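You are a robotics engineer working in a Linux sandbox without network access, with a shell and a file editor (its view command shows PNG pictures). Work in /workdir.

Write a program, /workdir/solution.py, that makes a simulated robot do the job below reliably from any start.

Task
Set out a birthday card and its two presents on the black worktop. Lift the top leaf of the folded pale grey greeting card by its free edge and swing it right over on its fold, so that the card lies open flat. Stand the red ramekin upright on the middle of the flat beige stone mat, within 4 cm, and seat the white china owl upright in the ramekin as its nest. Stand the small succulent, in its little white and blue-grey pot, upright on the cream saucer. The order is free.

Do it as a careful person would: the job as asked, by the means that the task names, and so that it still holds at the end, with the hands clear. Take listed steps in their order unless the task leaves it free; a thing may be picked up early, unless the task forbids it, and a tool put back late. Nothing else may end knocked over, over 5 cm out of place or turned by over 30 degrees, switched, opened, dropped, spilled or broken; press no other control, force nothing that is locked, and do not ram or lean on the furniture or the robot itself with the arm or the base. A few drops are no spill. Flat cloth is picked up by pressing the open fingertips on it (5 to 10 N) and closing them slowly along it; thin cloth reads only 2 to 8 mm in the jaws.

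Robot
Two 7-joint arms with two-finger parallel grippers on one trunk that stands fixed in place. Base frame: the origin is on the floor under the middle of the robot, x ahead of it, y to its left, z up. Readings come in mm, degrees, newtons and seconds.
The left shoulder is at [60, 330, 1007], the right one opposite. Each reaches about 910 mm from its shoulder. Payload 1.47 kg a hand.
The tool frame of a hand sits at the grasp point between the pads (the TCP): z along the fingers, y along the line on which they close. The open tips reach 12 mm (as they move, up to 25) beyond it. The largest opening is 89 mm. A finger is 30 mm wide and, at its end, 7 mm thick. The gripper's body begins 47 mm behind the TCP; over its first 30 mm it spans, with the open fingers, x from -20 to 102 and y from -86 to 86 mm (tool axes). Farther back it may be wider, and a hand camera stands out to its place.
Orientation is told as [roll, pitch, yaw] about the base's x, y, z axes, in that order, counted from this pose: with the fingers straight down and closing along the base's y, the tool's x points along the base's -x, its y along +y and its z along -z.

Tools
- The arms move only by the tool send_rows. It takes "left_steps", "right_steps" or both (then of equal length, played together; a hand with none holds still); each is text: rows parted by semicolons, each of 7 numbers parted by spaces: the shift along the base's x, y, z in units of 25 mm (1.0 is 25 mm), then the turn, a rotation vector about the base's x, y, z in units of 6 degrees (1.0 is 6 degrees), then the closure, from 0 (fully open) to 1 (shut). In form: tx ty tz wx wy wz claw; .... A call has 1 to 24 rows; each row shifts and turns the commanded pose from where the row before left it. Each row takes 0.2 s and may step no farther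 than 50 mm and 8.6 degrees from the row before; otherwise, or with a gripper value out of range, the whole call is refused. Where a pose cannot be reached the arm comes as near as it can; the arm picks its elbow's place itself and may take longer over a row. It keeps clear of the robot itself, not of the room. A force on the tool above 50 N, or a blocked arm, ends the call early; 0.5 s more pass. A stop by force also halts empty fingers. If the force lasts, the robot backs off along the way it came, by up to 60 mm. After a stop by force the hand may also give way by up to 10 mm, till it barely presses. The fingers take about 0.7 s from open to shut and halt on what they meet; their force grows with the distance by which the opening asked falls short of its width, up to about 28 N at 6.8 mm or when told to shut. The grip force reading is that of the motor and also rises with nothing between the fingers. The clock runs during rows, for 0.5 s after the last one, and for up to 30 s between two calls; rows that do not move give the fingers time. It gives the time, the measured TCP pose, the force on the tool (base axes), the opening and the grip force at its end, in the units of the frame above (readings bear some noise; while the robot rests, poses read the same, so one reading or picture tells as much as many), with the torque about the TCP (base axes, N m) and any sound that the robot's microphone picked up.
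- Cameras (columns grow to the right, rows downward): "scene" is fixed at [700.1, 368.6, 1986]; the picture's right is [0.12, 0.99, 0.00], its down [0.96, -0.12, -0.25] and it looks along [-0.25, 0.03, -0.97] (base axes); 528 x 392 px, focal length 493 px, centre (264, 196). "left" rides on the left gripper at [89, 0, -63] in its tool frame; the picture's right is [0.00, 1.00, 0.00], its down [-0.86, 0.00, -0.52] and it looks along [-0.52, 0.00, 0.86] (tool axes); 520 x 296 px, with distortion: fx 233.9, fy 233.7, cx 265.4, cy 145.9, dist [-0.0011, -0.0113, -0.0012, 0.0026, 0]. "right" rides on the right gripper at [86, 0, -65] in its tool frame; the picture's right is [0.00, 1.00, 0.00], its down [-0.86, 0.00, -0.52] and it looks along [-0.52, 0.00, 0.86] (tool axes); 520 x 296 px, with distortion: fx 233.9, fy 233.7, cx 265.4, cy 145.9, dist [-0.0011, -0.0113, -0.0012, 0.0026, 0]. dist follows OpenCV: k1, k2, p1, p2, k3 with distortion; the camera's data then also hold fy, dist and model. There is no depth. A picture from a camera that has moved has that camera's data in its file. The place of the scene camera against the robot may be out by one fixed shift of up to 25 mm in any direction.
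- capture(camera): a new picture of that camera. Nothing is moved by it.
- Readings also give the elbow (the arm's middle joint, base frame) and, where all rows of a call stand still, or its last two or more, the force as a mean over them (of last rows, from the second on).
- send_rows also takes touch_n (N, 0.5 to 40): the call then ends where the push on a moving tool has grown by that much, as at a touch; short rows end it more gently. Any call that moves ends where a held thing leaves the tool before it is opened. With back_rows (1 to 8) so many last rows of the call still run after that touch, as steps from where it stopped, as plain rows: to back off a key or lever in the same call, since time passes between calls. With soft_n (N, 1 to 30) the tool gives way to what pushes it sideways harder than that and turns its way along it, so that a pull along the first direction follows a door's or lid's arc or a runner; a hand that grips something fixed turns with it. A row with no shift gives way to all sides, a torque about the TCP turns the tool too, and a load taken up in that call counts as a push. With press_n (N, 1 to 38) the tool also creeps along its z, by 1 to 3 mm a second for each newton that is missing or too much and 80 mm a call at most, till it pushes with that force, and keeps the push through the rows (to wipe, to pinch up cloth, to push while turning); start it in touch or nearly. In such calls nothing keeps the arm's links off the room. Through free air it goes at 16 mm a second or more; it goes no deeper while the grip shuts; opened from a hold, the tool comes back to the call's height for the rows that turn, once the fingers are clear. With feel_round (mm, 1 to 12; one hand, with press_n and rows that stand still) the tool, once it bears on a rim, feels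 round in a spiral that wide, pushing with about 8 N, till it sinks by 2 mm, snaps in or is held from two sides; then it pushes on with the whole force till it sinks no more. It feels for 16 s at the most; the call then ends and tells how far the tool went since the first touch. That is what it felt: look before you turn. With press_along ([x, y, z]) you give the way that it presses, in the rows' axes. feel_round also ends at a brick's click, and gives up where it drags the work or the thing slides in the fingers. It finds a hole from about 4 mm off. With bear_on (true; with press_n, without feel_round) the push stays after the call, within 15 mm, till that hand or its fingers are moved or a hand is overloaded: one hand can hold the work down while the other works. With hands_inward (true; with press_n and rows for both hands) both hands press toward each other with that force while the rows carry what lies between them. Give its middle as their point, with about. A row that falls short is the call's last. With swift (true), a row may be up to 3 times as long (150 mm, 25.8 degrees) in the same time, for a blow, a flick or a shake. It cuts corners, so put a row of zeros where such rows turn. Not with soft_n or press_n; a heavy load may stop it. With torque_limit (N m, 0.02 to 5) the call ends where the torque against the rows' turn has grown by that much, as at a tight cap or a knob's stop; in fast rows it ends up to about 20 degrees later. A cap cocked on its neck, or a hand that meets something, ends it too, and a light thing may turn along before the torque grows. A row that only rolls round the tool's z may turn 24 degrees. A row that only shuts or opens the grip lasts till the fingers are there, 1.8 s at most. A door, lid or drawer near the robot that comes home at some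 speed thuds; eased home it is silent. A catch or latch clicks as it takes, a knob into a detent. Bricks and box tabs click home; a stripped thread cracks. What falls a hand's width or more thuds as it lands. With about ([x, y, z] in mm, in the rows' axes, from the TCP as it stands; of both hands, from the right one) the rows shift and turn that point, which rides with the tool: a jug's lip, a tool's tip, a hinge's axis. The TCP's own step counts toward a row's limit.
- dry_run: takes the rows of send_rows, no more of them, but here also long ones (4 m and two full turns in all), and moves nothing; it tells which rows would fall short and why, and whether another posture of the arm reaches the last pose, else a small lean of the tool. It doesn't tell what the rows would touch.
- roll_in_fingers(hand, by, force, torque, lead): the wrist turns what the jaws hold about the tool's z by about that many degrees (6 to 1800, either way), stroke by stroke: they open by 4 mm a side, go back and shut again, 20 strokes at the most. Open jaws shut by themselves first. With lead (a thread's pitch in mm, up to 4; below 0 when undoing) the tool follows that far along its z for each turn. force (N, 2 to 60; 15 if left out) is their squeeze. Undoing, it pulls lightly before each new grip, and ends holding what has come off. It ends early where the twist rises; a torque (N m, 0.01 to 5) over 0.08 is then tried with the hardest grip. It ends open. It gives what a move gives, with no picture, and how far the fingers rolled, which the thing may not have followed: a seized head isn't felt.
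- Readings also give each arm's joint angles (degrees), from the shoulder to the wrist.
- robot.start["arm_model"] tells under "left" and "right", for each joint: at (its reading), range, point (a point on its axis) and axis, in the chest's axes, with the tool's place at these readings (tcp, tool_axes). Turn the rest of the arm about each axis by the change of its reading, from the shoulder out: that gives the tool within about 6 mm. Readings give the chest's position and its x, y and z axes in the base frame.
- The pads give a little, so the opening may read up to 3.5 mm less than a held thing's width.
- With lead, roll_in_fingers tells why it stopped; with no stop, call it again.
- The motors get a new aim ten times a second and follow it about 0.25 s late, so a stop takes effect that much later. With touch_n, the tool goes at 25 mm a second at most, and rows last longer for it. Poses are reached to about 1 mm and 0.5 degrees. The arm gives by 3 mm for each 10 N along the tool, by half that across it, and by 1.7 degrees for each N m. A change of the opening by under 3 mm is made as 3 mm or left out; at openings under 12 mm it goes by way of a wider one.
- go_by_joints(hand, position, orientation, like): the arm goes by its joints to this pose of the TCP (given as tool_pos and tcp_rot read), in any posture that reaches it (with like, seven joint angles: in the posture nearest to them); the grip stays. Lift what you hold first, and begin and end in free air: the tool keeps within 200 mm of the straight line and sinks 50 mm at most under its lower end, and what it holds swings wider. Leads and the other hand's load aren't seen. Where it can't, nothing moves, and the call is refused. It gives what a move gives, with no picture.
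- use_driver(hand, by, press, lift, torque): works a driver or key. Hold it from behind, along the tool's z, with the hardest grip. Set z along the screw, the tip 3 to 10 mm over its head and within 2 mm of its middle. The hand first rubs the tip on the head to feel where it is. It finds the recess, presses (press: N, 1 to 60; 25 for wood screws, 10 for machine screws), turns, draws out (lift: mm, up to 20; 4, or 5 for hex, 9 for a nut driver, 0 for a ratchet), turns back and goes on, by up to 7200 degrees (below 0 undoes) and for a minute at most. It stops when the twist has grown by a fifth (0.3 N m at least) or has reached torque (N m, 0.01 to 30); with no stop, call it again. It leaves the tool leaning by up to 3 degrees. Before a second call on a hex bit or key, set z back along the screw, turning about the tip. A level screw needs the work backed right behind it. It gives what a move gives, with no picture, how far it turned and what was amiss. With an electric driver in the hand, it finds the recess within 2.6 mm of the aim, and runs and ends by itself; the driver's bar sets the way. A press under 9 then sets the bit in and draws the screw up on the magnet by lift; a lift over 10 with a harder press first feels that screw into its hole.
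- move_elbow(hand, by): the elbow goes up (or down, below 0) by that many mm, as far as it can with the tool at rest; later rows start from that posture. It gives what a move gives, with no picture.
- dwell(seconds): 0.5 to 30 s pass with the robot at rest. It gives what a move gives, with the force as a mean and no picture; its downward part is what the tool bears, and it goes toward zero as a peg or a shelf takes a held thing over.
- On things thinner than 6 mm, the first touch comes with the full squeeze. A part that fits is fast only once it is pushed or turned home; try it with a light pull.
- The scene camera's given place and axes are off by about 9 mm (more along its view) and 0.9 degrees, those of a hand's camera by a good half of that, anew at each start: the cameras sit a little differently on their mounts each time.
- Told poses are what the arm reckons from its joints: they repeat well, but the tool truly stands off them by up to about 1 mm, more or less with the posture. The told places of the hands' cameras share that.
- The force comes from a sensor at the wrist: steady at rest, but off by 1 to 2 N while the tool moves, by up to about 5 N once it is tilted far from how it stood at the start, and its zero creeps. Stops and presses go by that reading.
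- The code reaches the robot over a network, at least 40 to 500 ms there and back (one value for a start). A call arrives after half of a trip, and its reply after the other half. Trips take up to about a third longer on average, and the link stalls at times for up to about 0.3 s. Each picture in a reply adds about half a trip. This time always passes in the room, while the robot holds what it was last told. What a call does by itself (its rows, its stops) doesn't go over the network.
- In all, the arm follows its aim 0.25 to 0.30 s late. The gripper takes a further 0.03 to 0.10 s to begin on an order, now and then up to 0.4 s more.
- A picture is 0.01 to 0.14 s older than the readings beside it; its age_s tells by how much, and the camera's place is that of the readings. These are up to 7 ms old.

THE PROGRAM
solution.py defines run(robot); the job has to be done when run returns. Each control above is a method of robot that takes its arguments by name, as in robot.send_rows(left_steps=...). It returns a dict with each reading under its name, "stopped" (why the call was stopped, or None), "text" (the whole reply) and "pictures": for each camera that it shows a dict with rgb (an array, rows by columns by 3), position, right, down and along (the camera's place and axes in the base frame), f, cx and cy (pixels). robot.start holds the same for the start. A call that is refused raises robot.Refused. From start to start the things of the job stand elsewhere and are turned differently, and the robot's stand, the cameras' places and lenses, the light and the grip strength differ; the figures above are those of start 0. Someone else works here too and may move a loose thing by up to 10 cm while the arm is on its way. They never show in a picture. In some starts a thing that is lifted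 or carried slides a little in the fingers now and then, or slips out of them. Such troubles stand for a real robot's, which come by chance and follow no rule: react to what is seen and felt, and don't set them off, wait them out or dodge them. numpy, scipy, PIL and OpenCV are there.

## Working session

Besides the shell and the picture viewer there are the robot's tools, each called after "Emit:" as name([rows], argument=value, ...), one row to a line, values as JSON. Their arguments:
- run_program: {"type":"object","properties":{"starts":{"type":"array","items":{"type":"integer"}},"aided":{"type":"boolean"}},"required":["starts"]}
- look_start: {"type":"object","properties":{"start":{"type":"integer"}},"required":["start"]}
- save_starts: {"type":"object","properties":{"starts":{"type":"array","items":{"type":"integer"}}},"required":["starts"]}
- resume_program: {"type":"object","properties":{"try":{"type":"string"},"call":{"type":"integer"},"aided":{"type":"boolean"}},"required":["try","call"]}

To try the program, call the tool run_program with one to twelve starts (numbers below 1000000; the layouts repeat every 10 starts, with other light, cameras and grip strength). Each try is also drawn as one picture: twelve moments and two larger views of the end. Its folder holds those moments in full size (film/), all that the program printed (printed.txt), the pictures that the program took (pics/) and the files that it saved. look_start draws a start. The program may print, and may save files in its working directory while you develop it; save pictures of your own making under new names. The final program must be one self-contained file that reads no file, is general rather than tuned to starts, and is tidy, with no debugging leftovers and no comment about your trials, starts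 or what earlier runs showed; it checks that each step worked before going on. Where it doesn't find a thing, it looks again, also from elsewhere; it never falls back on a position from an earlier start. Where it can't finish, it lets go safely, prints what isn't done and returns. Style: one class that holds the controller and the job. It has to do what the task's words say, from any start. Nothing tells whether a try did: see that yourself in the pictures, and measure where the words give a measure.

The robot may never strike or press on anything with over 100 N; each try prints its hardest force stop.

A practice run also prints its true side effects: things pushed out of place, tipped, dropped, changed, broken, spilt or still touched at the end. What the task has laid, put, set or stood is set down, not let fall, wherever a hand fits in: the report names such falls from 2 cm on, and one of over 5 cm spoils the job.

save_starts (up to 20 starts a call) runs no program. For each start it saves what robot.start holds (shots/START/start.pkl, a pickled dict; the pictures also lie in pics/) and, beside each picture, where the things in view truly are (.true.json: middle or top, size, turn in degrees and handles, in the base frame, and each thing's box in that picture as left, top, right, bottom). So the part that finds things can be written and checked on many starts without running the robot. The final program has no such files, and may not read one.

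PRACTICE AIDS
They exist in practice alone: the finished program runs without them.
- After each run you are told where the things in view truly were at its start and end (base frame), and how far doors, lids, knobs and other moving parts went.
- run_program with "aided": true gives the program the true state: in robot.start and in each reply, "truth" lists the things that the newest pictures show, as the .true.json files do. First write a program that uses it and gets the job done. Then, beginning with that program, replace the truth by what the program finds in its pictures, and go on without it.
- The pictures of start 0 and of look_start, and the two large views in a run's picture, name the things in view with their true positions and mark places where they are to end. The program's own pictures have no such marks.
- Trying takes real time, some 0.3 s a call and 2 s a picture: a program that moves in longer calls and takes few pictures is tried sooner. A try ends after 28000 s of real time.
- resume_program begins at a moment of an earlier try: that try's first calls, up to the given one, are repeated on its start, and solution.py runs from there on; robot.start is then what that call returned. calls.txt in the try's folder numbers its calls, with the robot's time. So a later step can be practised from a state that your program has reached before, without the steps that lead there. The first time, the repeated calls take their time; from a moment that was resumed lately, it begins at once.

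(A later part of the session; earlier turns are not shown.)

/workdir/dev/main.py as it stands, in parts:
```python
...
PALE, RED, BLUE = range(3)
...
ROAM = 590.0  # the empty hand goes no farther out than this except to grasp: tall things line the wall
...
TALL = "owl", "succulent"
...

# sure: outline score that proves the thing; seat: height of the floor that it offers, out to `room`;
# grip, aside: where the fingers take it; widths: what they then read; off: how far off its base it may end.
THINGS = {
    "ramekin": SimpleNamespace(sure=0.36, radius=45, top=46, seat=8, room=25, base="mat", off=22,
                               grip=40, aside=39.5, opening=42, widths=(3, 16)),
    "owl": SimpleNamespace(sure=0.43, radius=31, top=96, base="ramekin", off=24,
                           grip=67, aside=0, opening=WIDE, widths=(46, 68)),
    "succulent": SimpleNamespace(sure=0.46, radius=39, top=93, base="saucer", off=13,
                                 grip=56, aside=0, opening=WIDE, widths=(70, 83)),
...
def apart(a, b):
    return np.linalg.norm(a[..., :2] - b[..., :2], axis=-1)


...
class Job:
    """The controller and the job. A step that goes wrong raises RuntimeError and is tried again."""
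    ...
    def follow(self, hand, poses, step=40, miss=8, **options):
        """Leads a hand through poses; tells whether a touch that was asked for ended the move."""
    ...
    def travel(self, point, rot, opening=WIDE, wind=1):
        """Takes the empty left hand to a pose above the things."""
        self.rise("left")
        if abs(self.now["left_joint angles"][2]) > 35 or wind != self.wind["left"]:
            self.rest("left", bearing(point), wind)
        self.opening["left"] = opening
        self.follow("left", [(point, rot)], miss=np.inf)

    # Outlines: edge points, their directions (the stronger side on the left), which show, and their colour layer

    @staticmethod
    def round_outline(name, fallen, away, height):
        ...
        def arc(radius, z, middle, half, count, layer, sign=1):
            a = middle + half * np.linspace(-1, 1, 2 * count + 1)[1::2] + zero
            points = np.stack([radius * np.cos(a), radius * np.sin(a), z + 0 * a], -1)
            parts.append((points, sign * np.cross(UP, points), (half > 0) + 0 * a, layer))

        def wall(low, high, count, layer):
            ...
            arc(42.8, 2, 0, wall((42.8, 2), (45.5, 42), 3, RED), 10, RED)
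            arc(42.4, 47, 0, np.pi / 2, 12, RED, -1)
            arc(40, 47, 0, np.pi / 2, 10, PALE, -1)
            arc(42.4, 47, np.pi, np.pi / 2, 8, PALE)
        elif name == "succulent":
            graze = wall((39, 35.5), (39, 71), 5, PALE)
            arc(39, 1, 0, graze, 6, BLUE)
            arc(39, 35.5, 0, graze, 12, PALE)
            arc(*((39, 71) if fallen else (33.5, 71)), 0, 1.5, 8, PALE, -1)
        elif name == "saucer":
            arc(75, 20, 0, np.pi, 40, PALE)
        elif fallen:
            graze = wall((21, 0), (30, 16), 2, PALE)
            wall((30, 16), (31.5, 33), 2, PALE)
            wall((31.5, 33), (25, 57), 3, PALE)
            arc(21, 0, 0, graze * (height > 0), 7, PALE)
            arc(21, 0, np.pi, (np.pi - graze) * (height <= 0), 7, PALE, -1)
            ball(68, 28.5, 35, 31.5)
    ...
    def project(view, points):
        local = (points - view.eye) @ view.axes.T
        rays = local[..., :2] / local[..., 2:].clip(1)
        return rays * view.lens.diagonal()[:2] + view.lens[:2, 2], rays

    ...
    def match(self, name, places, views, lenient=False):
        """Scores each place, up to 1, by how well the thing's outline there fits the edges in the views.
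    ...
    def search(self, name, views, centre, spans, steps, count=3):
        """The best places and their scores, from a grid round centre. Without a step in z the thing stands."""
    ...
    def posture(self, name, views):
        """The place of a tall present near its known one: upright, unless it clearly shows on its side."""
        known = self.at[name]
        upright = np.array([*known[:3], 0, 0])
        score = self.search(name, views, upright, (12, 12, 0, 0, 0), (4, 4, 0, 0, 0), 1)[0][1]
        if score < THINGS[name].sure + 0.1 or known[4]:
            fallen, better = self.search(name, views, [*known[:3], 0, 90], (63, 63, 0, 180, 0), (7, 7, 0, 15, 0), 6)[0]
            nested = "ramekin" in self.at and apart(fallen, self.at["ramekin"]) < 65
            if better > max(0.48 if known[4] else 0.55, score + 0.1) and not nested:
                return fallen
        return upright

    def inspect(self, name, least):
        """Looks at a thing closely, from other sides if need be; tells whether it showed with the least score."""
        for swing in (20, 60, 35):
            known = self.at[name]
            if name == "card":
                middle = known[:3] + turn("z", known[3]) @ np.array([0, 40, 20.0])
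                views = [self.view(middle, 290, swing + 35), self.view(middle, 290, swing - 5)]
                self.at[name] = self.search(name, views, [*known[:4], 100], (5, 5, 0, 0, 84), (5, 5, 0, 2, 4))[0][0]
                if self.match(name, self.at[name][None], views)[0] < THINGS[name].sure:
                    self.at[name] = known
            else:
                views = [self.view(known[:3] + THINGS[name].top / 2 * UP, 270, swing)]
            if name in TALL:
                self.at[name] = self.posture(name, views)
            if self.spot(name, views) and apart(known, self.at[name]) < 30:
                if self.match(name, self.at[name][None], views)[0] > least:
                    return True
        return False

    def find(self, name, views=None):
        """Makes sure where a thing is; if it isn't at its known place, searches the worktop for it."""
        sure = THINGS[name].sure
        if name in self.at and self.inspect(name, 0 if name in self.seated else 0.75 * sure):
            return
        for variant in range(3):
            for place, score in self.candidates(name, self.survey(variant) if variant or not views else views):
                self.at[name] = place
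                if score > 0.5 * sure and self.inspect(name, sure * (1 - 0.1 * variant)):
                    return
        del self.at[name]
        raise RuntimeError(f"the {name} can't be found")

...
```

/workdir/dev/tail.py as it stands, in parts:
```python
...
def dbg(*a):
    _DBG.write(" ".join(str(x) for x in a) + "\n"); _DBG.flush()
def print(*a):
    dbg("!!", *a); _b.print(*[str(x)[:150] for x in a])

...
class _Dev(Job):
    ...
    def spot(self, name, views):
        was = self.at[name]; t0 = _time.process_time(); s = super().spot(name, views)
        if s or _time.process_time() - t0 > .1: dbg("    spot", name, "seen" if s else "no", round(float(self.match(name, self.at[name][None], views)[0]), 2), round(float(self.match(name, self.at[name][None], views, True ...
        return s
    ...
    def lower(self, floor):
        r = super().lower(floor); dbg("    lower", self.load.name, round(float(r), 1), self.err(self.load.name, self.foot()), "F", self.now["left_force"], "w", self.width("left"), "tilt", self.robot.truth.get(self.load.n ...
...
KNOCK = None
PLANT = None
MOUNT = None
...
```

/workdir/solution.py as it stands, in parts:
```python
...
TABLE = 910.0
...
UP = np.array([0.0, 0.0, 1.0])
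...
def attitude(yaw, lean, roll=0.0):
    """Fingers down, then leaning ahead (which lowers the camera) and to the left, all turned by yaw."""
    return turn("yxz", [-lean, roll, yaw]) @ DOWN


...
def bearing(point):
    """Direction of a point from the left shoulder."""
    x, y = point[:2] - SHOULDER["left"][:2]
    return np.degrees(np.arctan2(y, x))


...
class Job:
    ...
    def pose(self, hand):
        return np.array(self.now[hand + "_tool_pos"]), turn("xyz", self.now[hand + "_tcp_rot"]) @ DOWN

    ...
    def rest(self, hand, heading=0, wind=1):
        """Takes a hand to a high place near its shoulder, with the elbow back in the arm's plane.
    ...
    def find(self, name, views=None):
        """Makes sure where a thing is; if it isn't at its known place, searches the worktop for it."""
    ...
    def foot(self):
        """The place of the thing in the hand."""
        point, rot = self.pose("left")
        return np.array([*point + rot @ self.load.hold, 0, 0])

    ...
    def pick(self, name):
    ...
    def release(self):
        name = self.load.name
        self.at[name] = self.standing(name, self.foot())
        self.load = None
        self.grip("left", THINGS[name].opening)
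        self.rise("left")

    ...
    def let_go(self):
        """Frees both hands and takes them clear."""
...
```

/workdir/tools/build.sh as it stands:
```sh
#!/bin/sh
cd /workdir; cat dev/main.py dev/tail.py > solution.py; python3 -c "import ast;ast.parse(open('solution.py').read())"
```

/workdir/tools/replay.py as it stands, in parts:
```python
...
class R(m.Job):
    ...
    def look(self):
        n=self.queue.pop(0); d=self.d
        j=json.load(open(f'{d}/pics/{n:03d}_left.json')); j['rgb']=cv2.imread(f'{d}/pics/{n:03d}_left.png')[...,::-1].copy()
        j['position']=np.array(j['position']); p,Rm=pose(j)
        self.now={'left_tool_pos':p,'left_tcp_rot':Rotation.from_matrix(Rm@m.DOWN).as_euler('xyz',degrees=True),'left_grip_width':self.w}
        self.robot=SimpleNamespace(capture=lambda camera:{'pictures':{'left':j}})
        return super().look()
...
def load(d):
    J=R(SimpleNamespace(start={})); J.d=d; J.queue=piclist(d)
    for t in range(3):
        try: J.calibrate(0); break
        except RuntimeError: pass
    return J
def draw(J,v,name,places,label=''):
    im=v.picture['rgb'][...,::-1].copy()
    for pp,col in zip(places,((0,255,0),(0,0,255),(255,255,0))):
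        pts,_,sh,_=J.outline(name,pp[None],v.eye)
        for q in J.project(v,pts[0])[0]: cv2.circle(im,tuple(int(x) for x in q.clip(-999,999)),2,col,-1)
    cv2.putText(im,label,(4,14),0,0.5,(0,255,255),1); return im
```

```bash
cd /workdir; ls runs/034_start155; grep -n -E "!!|stop|cand|grasp|posture|righting" runs/034_start155/dbg.txt | cut -c1-230 | head -90; cat runs/034_start155/printed.txt | tail -30 | cut -c1-200
```

```text
calls.txt
dbg.txt
film
film.png
log.pkl
pics
printed.txt
solution.py
4:    cand ramekin [([430.0, 484.0], 0.59), ([704.0, 421.0], 0.15), ([662.0, 226.0], 0.1)] err [ 3.5 -5.   0. ]
5:    cand ramekin [([432.0, 488.0], 0.59), ([711.0, 413.0], 0.14), ([338.0, 824.0], 0.14)] err [ 6.1 -0.5  0. ] !! BIG
6:    cand ramekin [([431.0, 491.0], 0.6), ([719.0, 408.0], 0.16), ([750.0, 779.0], 0.13)] err [5.4 2.1 0. ]
7:    cand ramekin [([431.0, 491.0], 0.6), ([430.0, 484.0], 0.59), ([432.0, 488.0], 0.59)] err [5.4 2.1 0. ]
18:    cand mat [([342.0, 724.0], 0.78), ([331.0, 748.0], 0.44), ([322.0, 709.0], 0.44)] err [1.5 0.8 0. ]
21:    cand saucer [([660.0, 209.0], 0.82), ([698.0, 833.0], 0.33), ([568.0, 823.0], 0.3)] err [ 3.5 -2.2  0. ]
24:    cand succulent [([674.0, 416.0], 0.65), ([674.0, 416.0], 0.65), ([800.0, 508.0], 0.34)] err [ 5.4 -0.2  0.5]
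27:    cand owl [([620.0, 526.0], 0.48), ([757.0, 614.0], 0.43), ([771.0, 626.0], 0.37), ([242.0, -64.0], 0.27)] err [4.  2.6 0. ]
30:    cand card [([403.0, 183.0], 0.61), ([403.0, 183.0], 0.61), ([667.0, 124.0], 0.23)] err [3.3 0.1 0.  0.4 0.5]
38:#19 t=95.0 confirm<grasp<pick<plant [668.1 417.4 965.5] j3 -1.6
40:    stop stopped in row 4 (left hand): the force  [699.5, 535.9, 1079.9] [0.9, 0.3, -3.3] [-0.01, 0.12, 0.02]
41:    stop stopped in row 5 (left hand): the force  [700.0, 536.3, 1065.0] [0.8, 0.4, -2.8] [-0.06, 0.1, 0.01]
43:!! MOVED succulent [700.0, 536.0, 1055.0] -162.0 -> [659.0, 380.0, 949.0] 46.0 t 106.1 tcp [699.8, 536.3, 1064.1]
44:!! MOVED succulent [659.0, 380.0, 949.0] 46.0 -> [597.0, 317.0, 949.0] -134.0 t 108.6 tcp [530.6, 536.1, 1064.8]
45:!! Trouble: PLANTED succulent 50 [714.6 536.  910. ]
52:    spot succulent no 0.04 0.12 err [103.  219.6   7.5] !! BIG  0.3s
54:    spot succulent seen 0.5 0.51 err [150.8 290.6   7.5] !! BIG !! JUMP 0.1s
56:    spot succulent seen 0.58 0.58 err [144.8 309.4   7.5] !! BIG !! JUMP 0.0s
62:    spot succulent seen 0.56 0.58 err [147.  297.7   7.5] !! BIG  0.0s
63:grasp succulent (30, 0, 1) [ 0.2 53.4 -2.4] [  3.6 173.1 -36.3]
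65:    spot succulent seen 0.52 0.55 err [142.7 296.    7.5] !! BIG  0.1s
66:    stop stopped in row 22 (left hand): the force [738.0, 612.6, 968.9] [0.7, 0.1, -0.1] [0.0, 0.07, -0.04]
67:#28 t=144.7 confirm<grasp<pick<put [738.  612.6 968.9] j3 -3.7
68:    spot succulent no 0.05 0.07 err [142.7 296.    7.5] !! BIG  0.1s
69:!! Trouble: the succulent is no longer where it was
75:    spot succulent seen 0.21 0.25 err [142.7 296.    7.5] !! BIG  0.4s
82:    spot succulent seen 0.57 0.58 err [148.1 297.    7.5] !! BIG  0.0s
83:grasp succulent (40, 0, 1) [ 34.1  31.1 -32.5] [  3.6 209.1 -36.3]
85:!! Trouble: the succulent is no longer where it was
91:    spot succulent seen 0.21 0.27 err [148.1 297.    7.5] !! BIG  0.4s
100:    cand succulent [([612.0, 305.0], 0.42), ([802.0, 508.0], 0.36), ([745.0, 602.0], 0.33), ([797.0, 620.0], 0.26)] err [ 15.5 -12.    7.5] !! BIG
102:    posture succulent [598.9 315.9 910.  -44.1  90. ] 0.65 true {'name': 'small succulent', 'centre': [597.0, 317.0, 949.0], 'size': [78.0, 78.0, 93.0], 'yaw': -134.0, 'tilt': 90, 'foot_top_z': [897.0, 1000.0]}
103:    spot succulent seen 0.65 0.65 err [ 1.8 -1.1  7.5] !! BIG  0.0s
105:righting succulent [598.8 315.9 910.  -44.3  90. ] [([606.0, 309.0, 952.0], [0.0, 0.0, -44.0]), ([591.0, 361.0, 952.0], [0.0, 0.0, -146.0])] [0, 0, 0, 0, 0, 0, 0, 0, 0] 2.7s
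107:    spot succulent seen 0.68 0.68 err [ 1.  -0.1  7.5] !! BIG  0.0s
108:#44 t=223.5 confirm<grasp<stand_up<put [606.2 309.  952. ] j3 8.8
109:    spot succulent seen 0.28 0.54 err [ 1.  -0.1  7.5] !! BIG  0.2s
110:    stop stopped in row 10 (left hand): the force [590.6, 361.2, 952.2] [0.7, -0.3, -1.8] [-0.01, 0.14, 0.0]
111:    lower succulent 0.2 err [-2.4 -1.7  7.7] !! BIG F [0.7, -0.3, -1.8] w 77.6 tilt 90
113:    spot succulent no 0.05 0.08 err [-7.4  5.3  7.5] !! BIG  0.1s
115:    spot succulent no 0.02 0.11 err [-7.4  5.3  7.5] !! BIG  0.1s
117:    spot succulent no 0.06 0.08 err [-7.4  5.3  7.5] !! BIG  0.1s
121:    cand succulent [([607.0, 360.0], 0.34), ([746.0, 601.0], 0.33), ([803.0, 508.0], 0.32), ([796.0, 619.0], 0.26)] err [ 0.9 -1.   7.5] !! BIG
123:    spot succulent no -0.02 0.12 err [ 0.9 -1.   7.5] !! BIG  0.1s
125:    spot succulent no -0.02 0.13 err [ 0.9 -1.   7.5] !! BIG  0.1s
127:    spot succulent no 0.0 0.08 err [ 0.9 -1.   7.5] !! BIG  0.1s
129:    spot succulent seen 0.56 0.57 err [140.8 252.6   7.5] !! BIG !! JUMP 0.1s
130:grasp succulent (30, 0, -1) [23.4 33.1 62.4] [  1.4 173.5  13.7]
131:    stop stopped in row 9 (left hand): the force  [688.1, 553.3, 1074.3] [0.3, 0.0, 0.2] [0.0, 0.07, 0.01]
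132:!! Trouble: stopped in row 9 (left hand): the force on the tool passed its limit at 50 N (the readings are from after the stop); the commanded pose is now the measured one
138:    spot succulent seen 0.25 0.31 err [140.8 252.6   7.5] !! BIG  0.3s
147:    cand succulent [([581.0, -89.0], 0.35), ([809.0, 505.0], 0.33), ([746.0, 601.0], 0.32), ([797.0, 618.0], 0.23)] err [ -24.8 -450.4    7.5] !! BIG
149:    spot succulent no 0.06 0.1 err [ -24.8 -450.4    7.5] !! BIG  0.1s
152:    spot succulent no 0.08 0.1 err [ -24.8 -450.4    7.5] !! BIG  0.1s
154:    spot succulent seen 0.48 0.49 err [142.4 244.4   7.5] !! BIG !! JUMP 0.1s
156:    spot succulent seen 0.56 0.57 err [136.4 266.1   7.5] !! BIG !! JUMP 0.0s
157:grasp succulent (30, 0, 1) [66.5 58.   8.5] [  3.6 173.4 -36.3]
159:    spot succulent seen 0.54 0.54 err [134.5 248.9   7.5] !! BIG !! JUMP 0.1s
160:!! Trouble: the succulent is no longer where it was
166:    spot succulent seen 0.27 0.3 err [134.5 248.9   7.5] !! BIG  0.3s
175:    cand succulent [([608.0, 359.0], 0.35), ([809.0, 505.0], 0.34), ([746.0, 600.0], 0.32), ([787.0, 641.0], 0.25)] err [ 2.1 -1.6  7.5] !! BIG
177:    spot succulent no -0.04 0.13 err [ 2.1 -1.6  7.5] !! BIG  0.1s
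179:    spot succulent no 0.05 0.14 err [ 2.1 -1.6  7.5] !! BIG  0.1s
182:    spot succulent seen 0.46 0.48 err [142.6 244.2   7.5] !! BIG !! JUMP 0.1s
184:    spot succulent seen 0.58 0.59 err [136.6 265.2   7.5] !! BIG !! JUMP 0.0s
185:grasp succulent (40, 0, -1) [74.1 28.8 78.5] [  1.4 209.1  13.7]
187:    spot succulent no 0.02 0.06 err [136.6 265.2   7.5] !! BIG  0.1s
188:!! Trouble: the succulent is no longer where it was
194:    spot succulent seen 0.11 0.18 err [136.6 265.2   7.5] !! BIG  0.3s
203:    cand succulent [([607.0, 359.0], 0.34), ([745.0, 606.0], 0.33), ([784.0, 641.0], 0.23), ([589.0, 353.0], 0.23)] err [ 0.9 -1.6  7.5] !! BIG
206:    spot succulent no 0.03 0.1 err [ 0.9 -1.6  7.5] !! BIG  0.1s
208:    spot succulent no 0.01 0.09 err [ 0.9 -1.6  7.5] !! BIG  0.1s
210:    spot succulent seen 0.57 0.57 err [140.9 252.6   7.5] !! BIG  0.0s
211:grasp succulent (40, 0, 1) [ 97.1  17.3 -37.6] [  3.6 209.3 -36.3]
213:    spot succulent no 0.08 0.11 err [140.9 252.6   7.5] !! BIG  0.1s
214:!! Trouble: the succulent is no longer where it was
220:    spot succulent seen 0.22 0.29 err [140.9 252.6   7.5] !! BIG  0.3s
229:    cand succulent [([746.0, 598.0], 0.33), ([607.0, 359.0], 0.33), ([787.0, 642.0], 0.24), ([485.0, 712.0], 0.22)] err [139.6 237.    7.5] !! BIG
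231:    spot succulent seen 0.58 0.59 err [140.4 252.    7.5] !! BIG !! JUMP 0.1s
232:grasp succulent (20, 0, 1) [135.4  19.5   7.4] [  3.6 134.6 -36.3]
234:    spot succulent seen 0.52 0.52 err [142.1 248.1   7.5] !! BIG  0.1s
235:    stop stopped in row 21 (left hand): the force [744.9, 608.1, 974.7] [0.2, -0.1, 0.2] [0.02, 0.04, -0.02]
236:!! Trouble: the fingers touched something on their way round the succulent
242:    spot succulent seen 0.3 0.36 err [142.1 248.1   7.5] !! BIG  0.3s
251:    cand succulent [([608.0, 359.0], 0.34), ([746.0, 605.0], 0.32), ([788.0, 642.0], 0.23), ([255.0, -44.0], 0.23)] err [ 1.5 -2.2  7.5] !! BIG
253:    spot succulent no -0.06 0.16 err [ 1.5 -2.2  7.5] !! BIG  0.1s
256:    spot succulent no -0.0 0.09 err [ 1.5 -2.2  7.5] !! BIG  0.1s
258:    spot succulent seen 0.56 0.58 err [142.2 253.1   7.5] !! BIG  0.0s
259:grasp succulent (30, 0, -1) [124.2  31.6  62.4] [  1.4 173.3  13.7]
260:    stop stopped in row 9 (left hand): the force  [718.6, 565.0, 1058.5] [0.2, -0.1, 0.4] [-0.01, 0.06, 0.0]
Trouble: the succulent is no longer where it was
Trouble: the succulent is no longer where it was
Trouble: stopped in row 9 (left hand): the force on the tool passed its limit at 50 N (the readings are from after the stop); the commanded pose is now the mea
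Trouble: the succulent is no longer where it was
Trouble: the succulent is no longer where it was
Trouble: the succulent is no longer where it was
Trouble: the fingers touched something on their way round the succulent
Trouble: stopped in row 9 (left hand): the force on the tool passed its limit at 50 N (the readings are from after the stop); the commanded pose is now the mea
Trouble: the succulent is no longer where it was
Trouble: the succulent is no longer where it was
Not done: the succulent on the saucer
```

```bash
cd /workdir; sed -n 108,130p runs/034_start155/dbg.txt | cut -c1-200; cat > /tmp/f.py <<'E'
exec(open('tools/replay.py').read())
import pickle
log=pickle.load(open('runs/034_start155/log.pkl','rb'))
def view(i):
    e=log[i]; j=dict(e['pic']); j['rgb']=cv2.imdecode(e['png'],1)
    J=m.Job(SimpleNamespace(start=e['state'],capture=lambda camera:{'pictures':{'left':j}})); J.mount=e['mount']; J.at={k:v.copy() for k,v in e['at'].items()}
    return J,J.look()
ims=[]
for i in (45,46,47,51,52,53):
    J,v=view(i); t=log[i]['truth']['succulent']; print(i,log[i]['tag'],t['centre'],t['yaw'])
    r=J.search('succulent',[v],[607,360,910,0,90],(63,63,0,180,0),(7,7,0,15,0),6)
    print([(p.round().tolist(),round(float(s),2)) for p,s in r[:3]])
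    ims.append(draw(J,v,'succulent',[r[0][0]],str(i)))
cv2.imwrite('view/a.png',np.vstack([np.hstack(ims[:2]),np.hstack(ims[2:4]),np.hstack(ims[4:])]))
E
python3 /tmp/f.py
```

```text
#44 t=223.5 confirm<grasp<stand_up<put [606.2 309.  952. ] j3 8.8
    spot succulent seen 0.28 0.54 err [ 1.  -0.1  7.5] !! BIG  0.2s
    stop stopped in row 10 (left hand): the force [590.6, 361.2, 952.2] [0.7, -0.3, -1.8] [-0.01, 0.14, 0.0]
    lower succulent 0.2 err [-2.4 -1.7  7.7] !! BIG F [0.7, -0.3, -1.8] w 77.6 tilt 90
#45 t=254.4 view<inspect<find<stand_up [ 575.6  372.1 1139.2] j3 1.1
    spot succulent no 0.05 0.08 err [-7.4  5.3  7.5] !! BIG  0.1s
#46 t=257.6 view<inspect<find<stand_up [ 585.   387.6 1138.4] j3 3.1
    spot succulent no 0.02 0.11 err [-7.4  5.3  7.5] !! BIG  0.1s
#47 t=259.8 view<inspect<find<stand_up [ 577.7  378.4 1138.5] j3 1.1
    spot succulent no 0.06 0.08 err [-7.4  5.3  7.5] !! BIG  0.1s
#48 t=262.9 survey<find<stand_up<put [ 354.1  257.2 1287. ] j3 9.1
#49 t=264.9 survey<find<stand_up<put [ 340.6  443.4 1287.4] j3 -5.2
#50 t=266.8 survey<find<stand_up<put [ 220.7  586.8 1286.1] j3 -20.0
    cand succulent [([607.0, 360.0], 0.34), ([746.0, 601.0], 0.33), ([803.0, 508.0], 0.32), ([796.0, 619.0], 0.26)] err [ 0.9 -1.   7.5] !! BIG
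#51 t=277.7 view<inspect<find<stand_up [ 584.6  367.9 1139.9] j3 3.4
    spot succulent no -0.02 0.12 err [ 0.9 -1.   7.5] !! BIG  0.1s
#52 t=280.3 view<inspect<find<stand_up [ 589.5  380.6 1138.7] j3 5.7
    spot succulent no -0.02 0.13 err [ 0.9 -1.   7.5] !! BIG  0.1s
#53 t=283.3 view<inspect<find<stand_up [ 587.5  371.7 1137.4] j3 3.4
    spot succulent no 0.0 0.08 err [ 0.9 -1.   7.5] !! BIG  0.1s
#54 t=285.9 view<inspect<find<stand_up [ 589.6  600.5 1135.7] j3 -8.9
    spot succulent seen 0.56 0.57 err [140.8 252.6   7.5] !! BIG !! JUMP 0.1s
grasp succulent (30, 0, -1) [23.4 33.1 62.4] [  1.4 173.5  13.7]
45 view<inspect<find<stand_up [606.0, 361.0, 949.0] 124.0
[([589.0, 350.0, 910.0, 34.0, 90.0], 0.46), ([604.0, 359.0, 910.0, 210.0, 90.0], 0.44), ([604.0, 359.0, 910.0, -150.0, 90.0], 0.44)]
46 view<inspect<find<stand_up [606.0, 361.0, 949.0] 124.0
[([604.0, 360.0, 910.0, -146.0, 90.0], 0.51), ([590.0, 350.0, 910.0, 35.0, 90.0], 0.48), ([635.0, 381.0, 910.0, -146.0, 90.0], 0.31)]
47 view<inspect<find<stand_up [606.0, 361.0, 949.0] 124.0
[([590.0, 350.0, 910.0, 34.0, 90.0], 0.47), ([604.0, 360.0, 910.0, -145.0, 90.0], 0.47), ([635.0, 380.0, 910.0, -149.0, 90.0], 0.27)]
51 view<inspect<find<stand_up [606.0, 361.0, 949.0] 124.0
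[([589.0, 350.0, 910.0, 34.0, 90.0], 0.46), ([604.0, 359.0, 910.0, -149.0, 90.0], 0.44), ([635.0, 382.0, 910.0, -139.0, 90.0], 0.25)]
52 view<inspect<find<stand_up [606.0, 361.0, 949.0] 124.0
[([590.0, 351.0, 910.0, 34.0, 90.0], 0.49), ([603.0, 360.0, 910.0, -146.0, 90.0], 0.49), ([635.0, 381.0, 910.0, -146.0, 90.0], 0.32)]
53 view<inspect<find<stand_up [606.0, 361.0, 949.0] 124.0
[([590.0, 350.0, 910.0, 34.0, 90.0], 0.48), ([604.0, 360.0, 910.0, -146.0, 90.0], 0.47), ([635.0, 381.0, 910.0, -141.0, 90.0], 0.27)]
```

View /workdir/view/a.png

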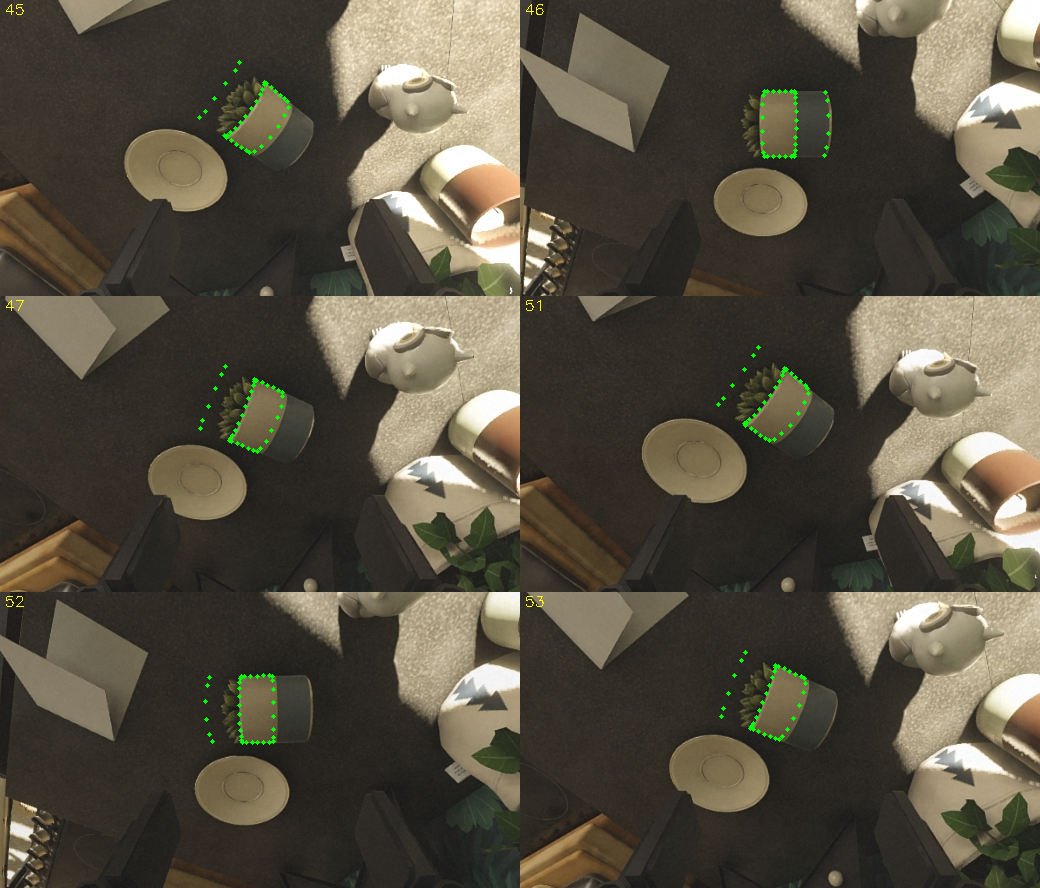

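```bash
cd /workdir; cp dev/main.py dev/main_v9.py; cat > /tmp/ev.py <<'E'
import sys
exec(open('tools/replay.py').read())
import pickle
from multiprocessing import Pool
def view(e):
    j=dict(e['pic']); j['rgb']=cv2.imdecode(e['png'],1)
    J=m.Job(SimpleNamespace(start=e['state'],capture=lambda camera:{'pictures':{'left':j}})); J.mount=e['mount']; J.at={k:v.copy() for k,v in e['at'].items()}
    return J,J.look()
def one(d):
    out=[]
    try: log=pickle.load(open(d+'/log.pkl','rb'))
    except Exception: return out
    n=0
    for i,e in enumerate(log):
        t=e['truth'].get('succulent')
        if not t or 'inspect' not in e['tag'] or 'succulent' not in e['at'] or not np.any(e['mount']): continue
        c=np.array(t['centre'])
        if np.hypot(*(e['at']['succulent'][:2]-c[:2]))>60: continue
        fallen=abs(t.get('tilt',0)-90)<15
        if not fallen and (n>=3 or t.get('tilt',0)>5): continue
        J,v=view(e)
        px,ray=J.project(v,c)
        if np.abs(ray).max()>0.4: continue
        n+=not fallen
        r=J.search('succulent',[v],[*e['at']['succulent'][:3],0,90],(63,63,0,180,0),(7,7,0,15,0),6)
        p,s=r[0]
        he=(p[3]-(t['yaw']+90)+180)%360-180
        flip=[s2 for q,s2 in r if abs((q[3]-p[3]+180)%360-180)>90]
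        out.append((d[5:],i,fallen,round(float(s),2),round(float(np.hypot(*(p[:2]-c[:2])))),round(float(he)),round(float(flip[0]),2) if flip else None))
    return out
ds=[d for d in sorted(glob.glob('runs/02[5-9]_*')+glob.glob('runs/03[34]_*'))]
with Pool(8) as P: R=sum(P.map(one,ds),[])
F=[r for r in R if r[2]]; U=[r for r in R if not r[2]]
for r in F: print(r)
print('fallen',len(F),'ok',sum(r[4]<8 and r[3]>0.48 for r in F),'wrong>0.48',sum(r[4]>=8 and r[3]>0.48 for r in F),'upright n',len(U),'scores',np.percentile([r[3] for r in U],[50,90,100]))
E
nproc; time python3 /tmp/ev.py | tail -70
```

```text
2
('034_start155', 42, True, 0.65, 2, 0, 0.54)
('034_start155', 45, True, 0.46, 20, 180, 0.44)
('034_start155', 46, True, 0.51, 2, 1, 0.48)
('034_start155', 47, True, 0.47, 20, 180, 0.47)
('034_start155', 51, True, 0.46, 20, 180, 0.43)
('034_start155', 52, True, 0.49, 19, 180, 0.49)
('034_start155', 53, True, 0.48, 20, 180, 0.47)
('034_start155', 75, True, 0.43, 3, -3, 0.36)
('034_start155', 76, True, 0.52, 3, 0, 0.5)
('034_start155', 77, True, 0.46, 2, 0, 0.38)
('034_start155', 88, True, 0.43, 3, -3, 0.36)
('034_start155', 89, True, 0.5, 3, 0, 0.48)
('034_start155', 90, True, 0.47, 20, 180, 0.45)
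('034_start155', 109, True, 0.43, 3, -3, 0.36)
('034_start155', 110, True, 0.51, 3, 0, 0.47)
('034_start155', 111, True, 0.49, 20, 180, 0.46)
fallen 16 ok 5 wrong>0.48 2 upright n 128 scores [0.27 0.32 0.39]
real	1m13.273s
user	2m7.377s
sys	0m5.180s
```

```bash
cd /workdir; grep -l "posture succulent" runs/*/dbg.txt; ls runs/*/log.pkl | wc -l; ls runs/02[7-9]*/ | head -30; du -sh runs; df -h /workdir | tail -1
```

```text
runs/034_start155/dbg.txt
105
runs/027_start131/:
calls.txt
dbg.txt
film
film.png
log.pkl
pics
printed.txt
solution.py

runs/027_start132/:
calls.txt
dbg.txt
film
film.png
log.pkl
pics
printed.txt
solution.py

runs/027_start135/:
calls.txt
dbg.txt
film
film.png
log.pkl
pics
printed.txt
solution.py

4.7G	runs
/dev/vda        252G  6.1G   76G   8% /
```

```bash
cd /workdir; for d in runs/02[6-9]*; do echo "$d $(grep -E '^(KNOCK|PLANT) ' $d/solution.py | tr '\n' ' ' | cut -c1-60) $(grep -c posture $d/dbg.txt) $(tail -1 $d/printed.txt | cut -c1-50)"; done; ls runs | wc -l
```

```text
runs/026_start120 KNOCK = None  0 All done.
runs/026_start121 KNOCK = None  0 All done.
runs/026_start122 KNOCK = None  0 All done.
runs/026_start123 KNOCK = None  0 All done.
runs/026_start124 KNOCK = None  0 All done.
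runs/026_start125 KNOCK = None  0 All done.
runs/026_start126 KNOCK = None  0 All done.
runs/026_start127 KNOCK = None  0 All done.
runs/026_start128 KNOCK = None  0 All done.
runs/026_start129 KNOCK = None  0 All done.
runs/026_start130 KNOCK = None  0 All done.
runs/026_start133 KNOCK = None  0 All done.
runs/027_start131 KNOCK = ('owl', None)  4 All done.
runs/027_start132 KNOCK = ('owl', None)  2 All done.
runs/027_start135 KNOCK = ('owl', None)  1 All done.
runs/027_start136 KNOCK = ('owl', None)  0 Not done: the owl in the ramekin
runs/027_start137 KNOCK = ('owl', None)  3 All done.
runs/027_start139 KNOCK = ('owl', None)  3 All done.
runs/028_start134 KNOCK = ('owl', None)  0 All done.
runs/028_start135 KNOCK = ('owl', None)  2 Not done: the owl in the ramekin
runs/028_start136 KNOCK = ('owl', None)  10 Not done: the owl in the ramekin
runs/028_start138 KNOCK = ('owl', None)  3 All done.
runs/029_start135 KNOCK = ('owl', None)  3 All done.
runs/029_start136 KNOCK = ('owl', None)  0 All done.
runs/029_start140 KNOCK = ('owl', None)  8 Not done: the owl in the ramekin
runs/029_start143 KNOCK = ('owl', None)  4 All done.
141
```

```bash
cd /workdir; python3 - <<'E'
s=open('dev/main.py').read()
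old='''            arc(*((39, 71) if fallen else (33.5, 71)), 0, 1.5, 8, PALE, -1)
'''
new='''            arc(39 if fallen else 33.5, 71, 0, 1.5, 8, PALE, -1)
            if fallen:
                arc(39, 0, 0, wall((39, 0), (39, 35.5), 4, PALE), 7, PALE)
'''
assert old in s
open('dev/main.py','w').write(s.replace(old,new))
E
sed -i "s#runs/02\[5-9\]_\*#runs/02[9]_*#" /tmp/ev.py; python3 /tmp/ev.py | tail -70
```

```text
('034_start155', 42, True, 0.53, 2, 0, 0.29)
('034_start155', 45, True, 0.48, 2, 1, 0.31)
('034_start155', 46, True, 0.5, 2, 1, 0.34)
('034_start155', 47, True, 0.48, 2, 1, 0.32)
('034_start155', 51, True, 0.45, 2, 1, 0.32)
('034_start155', 52, True, 0.49, 2, 1, 0.35)
('034_start155', 53, True, 0.5, 2, 1, 0.33)
('034_start155', 75, True, 0.46, 2, 1, 0.28)
('034_start155', 76, True, 0.5, 2, 0, 0.36)
('034_start155', 77, True, 0.48, 2, 0, 0.27)
('034_start155', 88, True, 0.47, 2, 1, 0.25)
('034_start155', 89, True, 0.49, 2, 1, 0.34)
('034_start155', 90, True, 0.48, 2, 0, 0.29)
('034_start155', 109, True, 0.47, 2, 1, 0.28)
('034_start155', 110, True, 0.49, 2, 0, 0.32)
('034_start155', 111, True, 0.5, 2, 1, 0.34)
fallen 16 ok 8 wrong>0.48 0 upright n 34 scores [0.2  0.3  0.34]
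```

```bash
cd /workdir; python3 - <<'E'
s=open('dev/main.py').read()
def rep(old,new):
    global s
    assert s.count(old)==1,old
    s=s.replace(old,new)
rep('''        """Takes the empty left hand to a pose above the things."""
''','''        """Takes the empty left hand to a pose above the things; near the wall it feels its way."""
''')
rep('''        self.opening["left"] = opening
        self.follow("left", [(point, rot)], miss=np.inf)
''','''        self.opening["left"] = opening
        beyond = max(point[0] - ROAM, 0)
        self.follow("left", [(point + beyond * np.array([-1, 0, 0.3]), rot)], miss=np.inf)
        if beyond and self.follow("left", [(point, rot)], step=10, miss=np.inf, touch_n=6):
            raise RuntimeError("the hand touched something near the wall")
''')
rep('''# sure: outline score that proves the thing; seat: height of the floor that it offers, out to `room`;
# grip, aside: where the fingers take it; widths: what they then read; off: how far off its base it may end.''',
'''# sure, lying: outline scores that prove the thing upright or on its side; off: how far off its base it may end;
# seat: height of the floor that it offers, out to `room`; grip, aside: where the fingers take it;
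# widths: what they then read.''')
rep('SimpleNamespace(sure=0.43, radius=31','SimpleNamespace(sure=0.43, lying=0.48, radius=31')
rep('SimpleNamespace(sure=0.46, radius=39','SimpleNamespace(sure=0.46, lying=0.37, radius=39')
rep('''            if better > max(0.48 if known[4] else 0.55, score + 0.1) and not nested:''',
'''            if better > max(THINGS[name].lying + (0 if known[4] else 0.07), score + 0.1) and not nested:''')
rep('''    def inspect(self, name, least):
        """Looks at a thing closely, from other sides if need be; tells whether it showed with the least score."""
        for swing in (20, 60, 35):
''','''    def inspect(self, name, least, tolerance=30):
        """Looks at a thing closely; tells whether it showed with the least score, within tolerance of its place.

        Failing that, two looks from different sides must agree: a look-alike seems to move with the eye.
        """
        for swing in (20, 70, 30):
''')
rep('''            if self.spot(name, views) and apart(known, self.at[name]) < 30:
                if self.match(name, self.at[name][None], views)[0] > least:
                    return True
        return False
''','''            if self.spot(name, views) and apart(known, self.at[name]) < tolerance:
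                if self.match(name, self.at[name][None], views)[0] > least:
                    return True
            tolerance = 8
        return False
''')
rep('''self.inspect(name, sure * (1 - 0.1 * variant)):''','''self.inspect(name, sure * (1 - 0.1 * variant), 0 if name in TALL else 30):''')
open('dev/main.py','w').write(s)
E
awk 'length>120' dev/main.py; grep -n "def knock" -A5 dev/tail.py | cut -c1-200
```

```text
71:    def knock(self, name, direction):
72-        self.find(name); d = turn("z", direction)[:, 0]; p = self.at[name][:3]
73-        rot = attitude(bearing(p) - 30, 10)
74-        self.travel(p - 55 * d + 170 * UP, rot, 0); self.follow("left", [(p - 55 * d + 95 * UP, rot), (p + 25 * d + 95 * UP, rot)], step=10)
75-        self.robot.dwell(seconds=2); self.rise("left"); self.rest("left")
76-    def plant(self, name, theta):
```

```bash
cd /workdir; python3 - <<'E'
s=open('dev/tail.py').read()
old='''    def plant(self, name, theta):
'''
new='''    def topple(self, name, swing):
        for _ in range(3):
            try:
                self.find(name); self.plan_grasp = lambda name: (0, 0, 1); self.pick(name); break
            except RuntimeError as e: dbg("topple:", e); self.let_go()
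            finally: self.__dict__.pop("plan_grasp", None)
        f = self.foot()[:3]; rot = self.pose("left")[1]; y0 = np.degrees(np.arctan2(-rot[0, 1], rot[1, 1]))
        poses = []
        for k in np.linspace(0, 1, 7):
            R = attitude(y0 + k * (bearing(f) - swing - y0), 58 * k); poses.append((f + (12 + 30 * k) * UP - R @ self.load.hold, R))
        self.follow("left", poses, step=15, miss=99); self.lower(TABLE); self.release(); self.robot.dwell(seconds=3); self.misses.clear(); self.rest("left")
        dbg("!! Trouble: TOPPLED", self.robot.truth.get(name))
    def plant(self, name, theta):
        if theta < 0: return self.topple(name, -theta)
'''
assert old in s
open('dev/tail.py','w').write(s.replace(old,new))
E
sh tools/build.sh; sed -i 's/^PLANT = None/PLANT = {5: ("succulent", -20), 1: ("succulent", -80), 3: ("succulent", -50), 7: ("succulent", -110), 0: ("succulent", -30), 2: ("succulent", -60)}/' solution.py; grep -n "^PLANT" solution.py
```

```text
1148:PLANT = {5: ("succulent", -20), 1: ("succulent", -80), 3: ("succulent", -50), 7: ("succulent", -110), 0: ("succulent", -30), 2: ("succulent", -60)}
```

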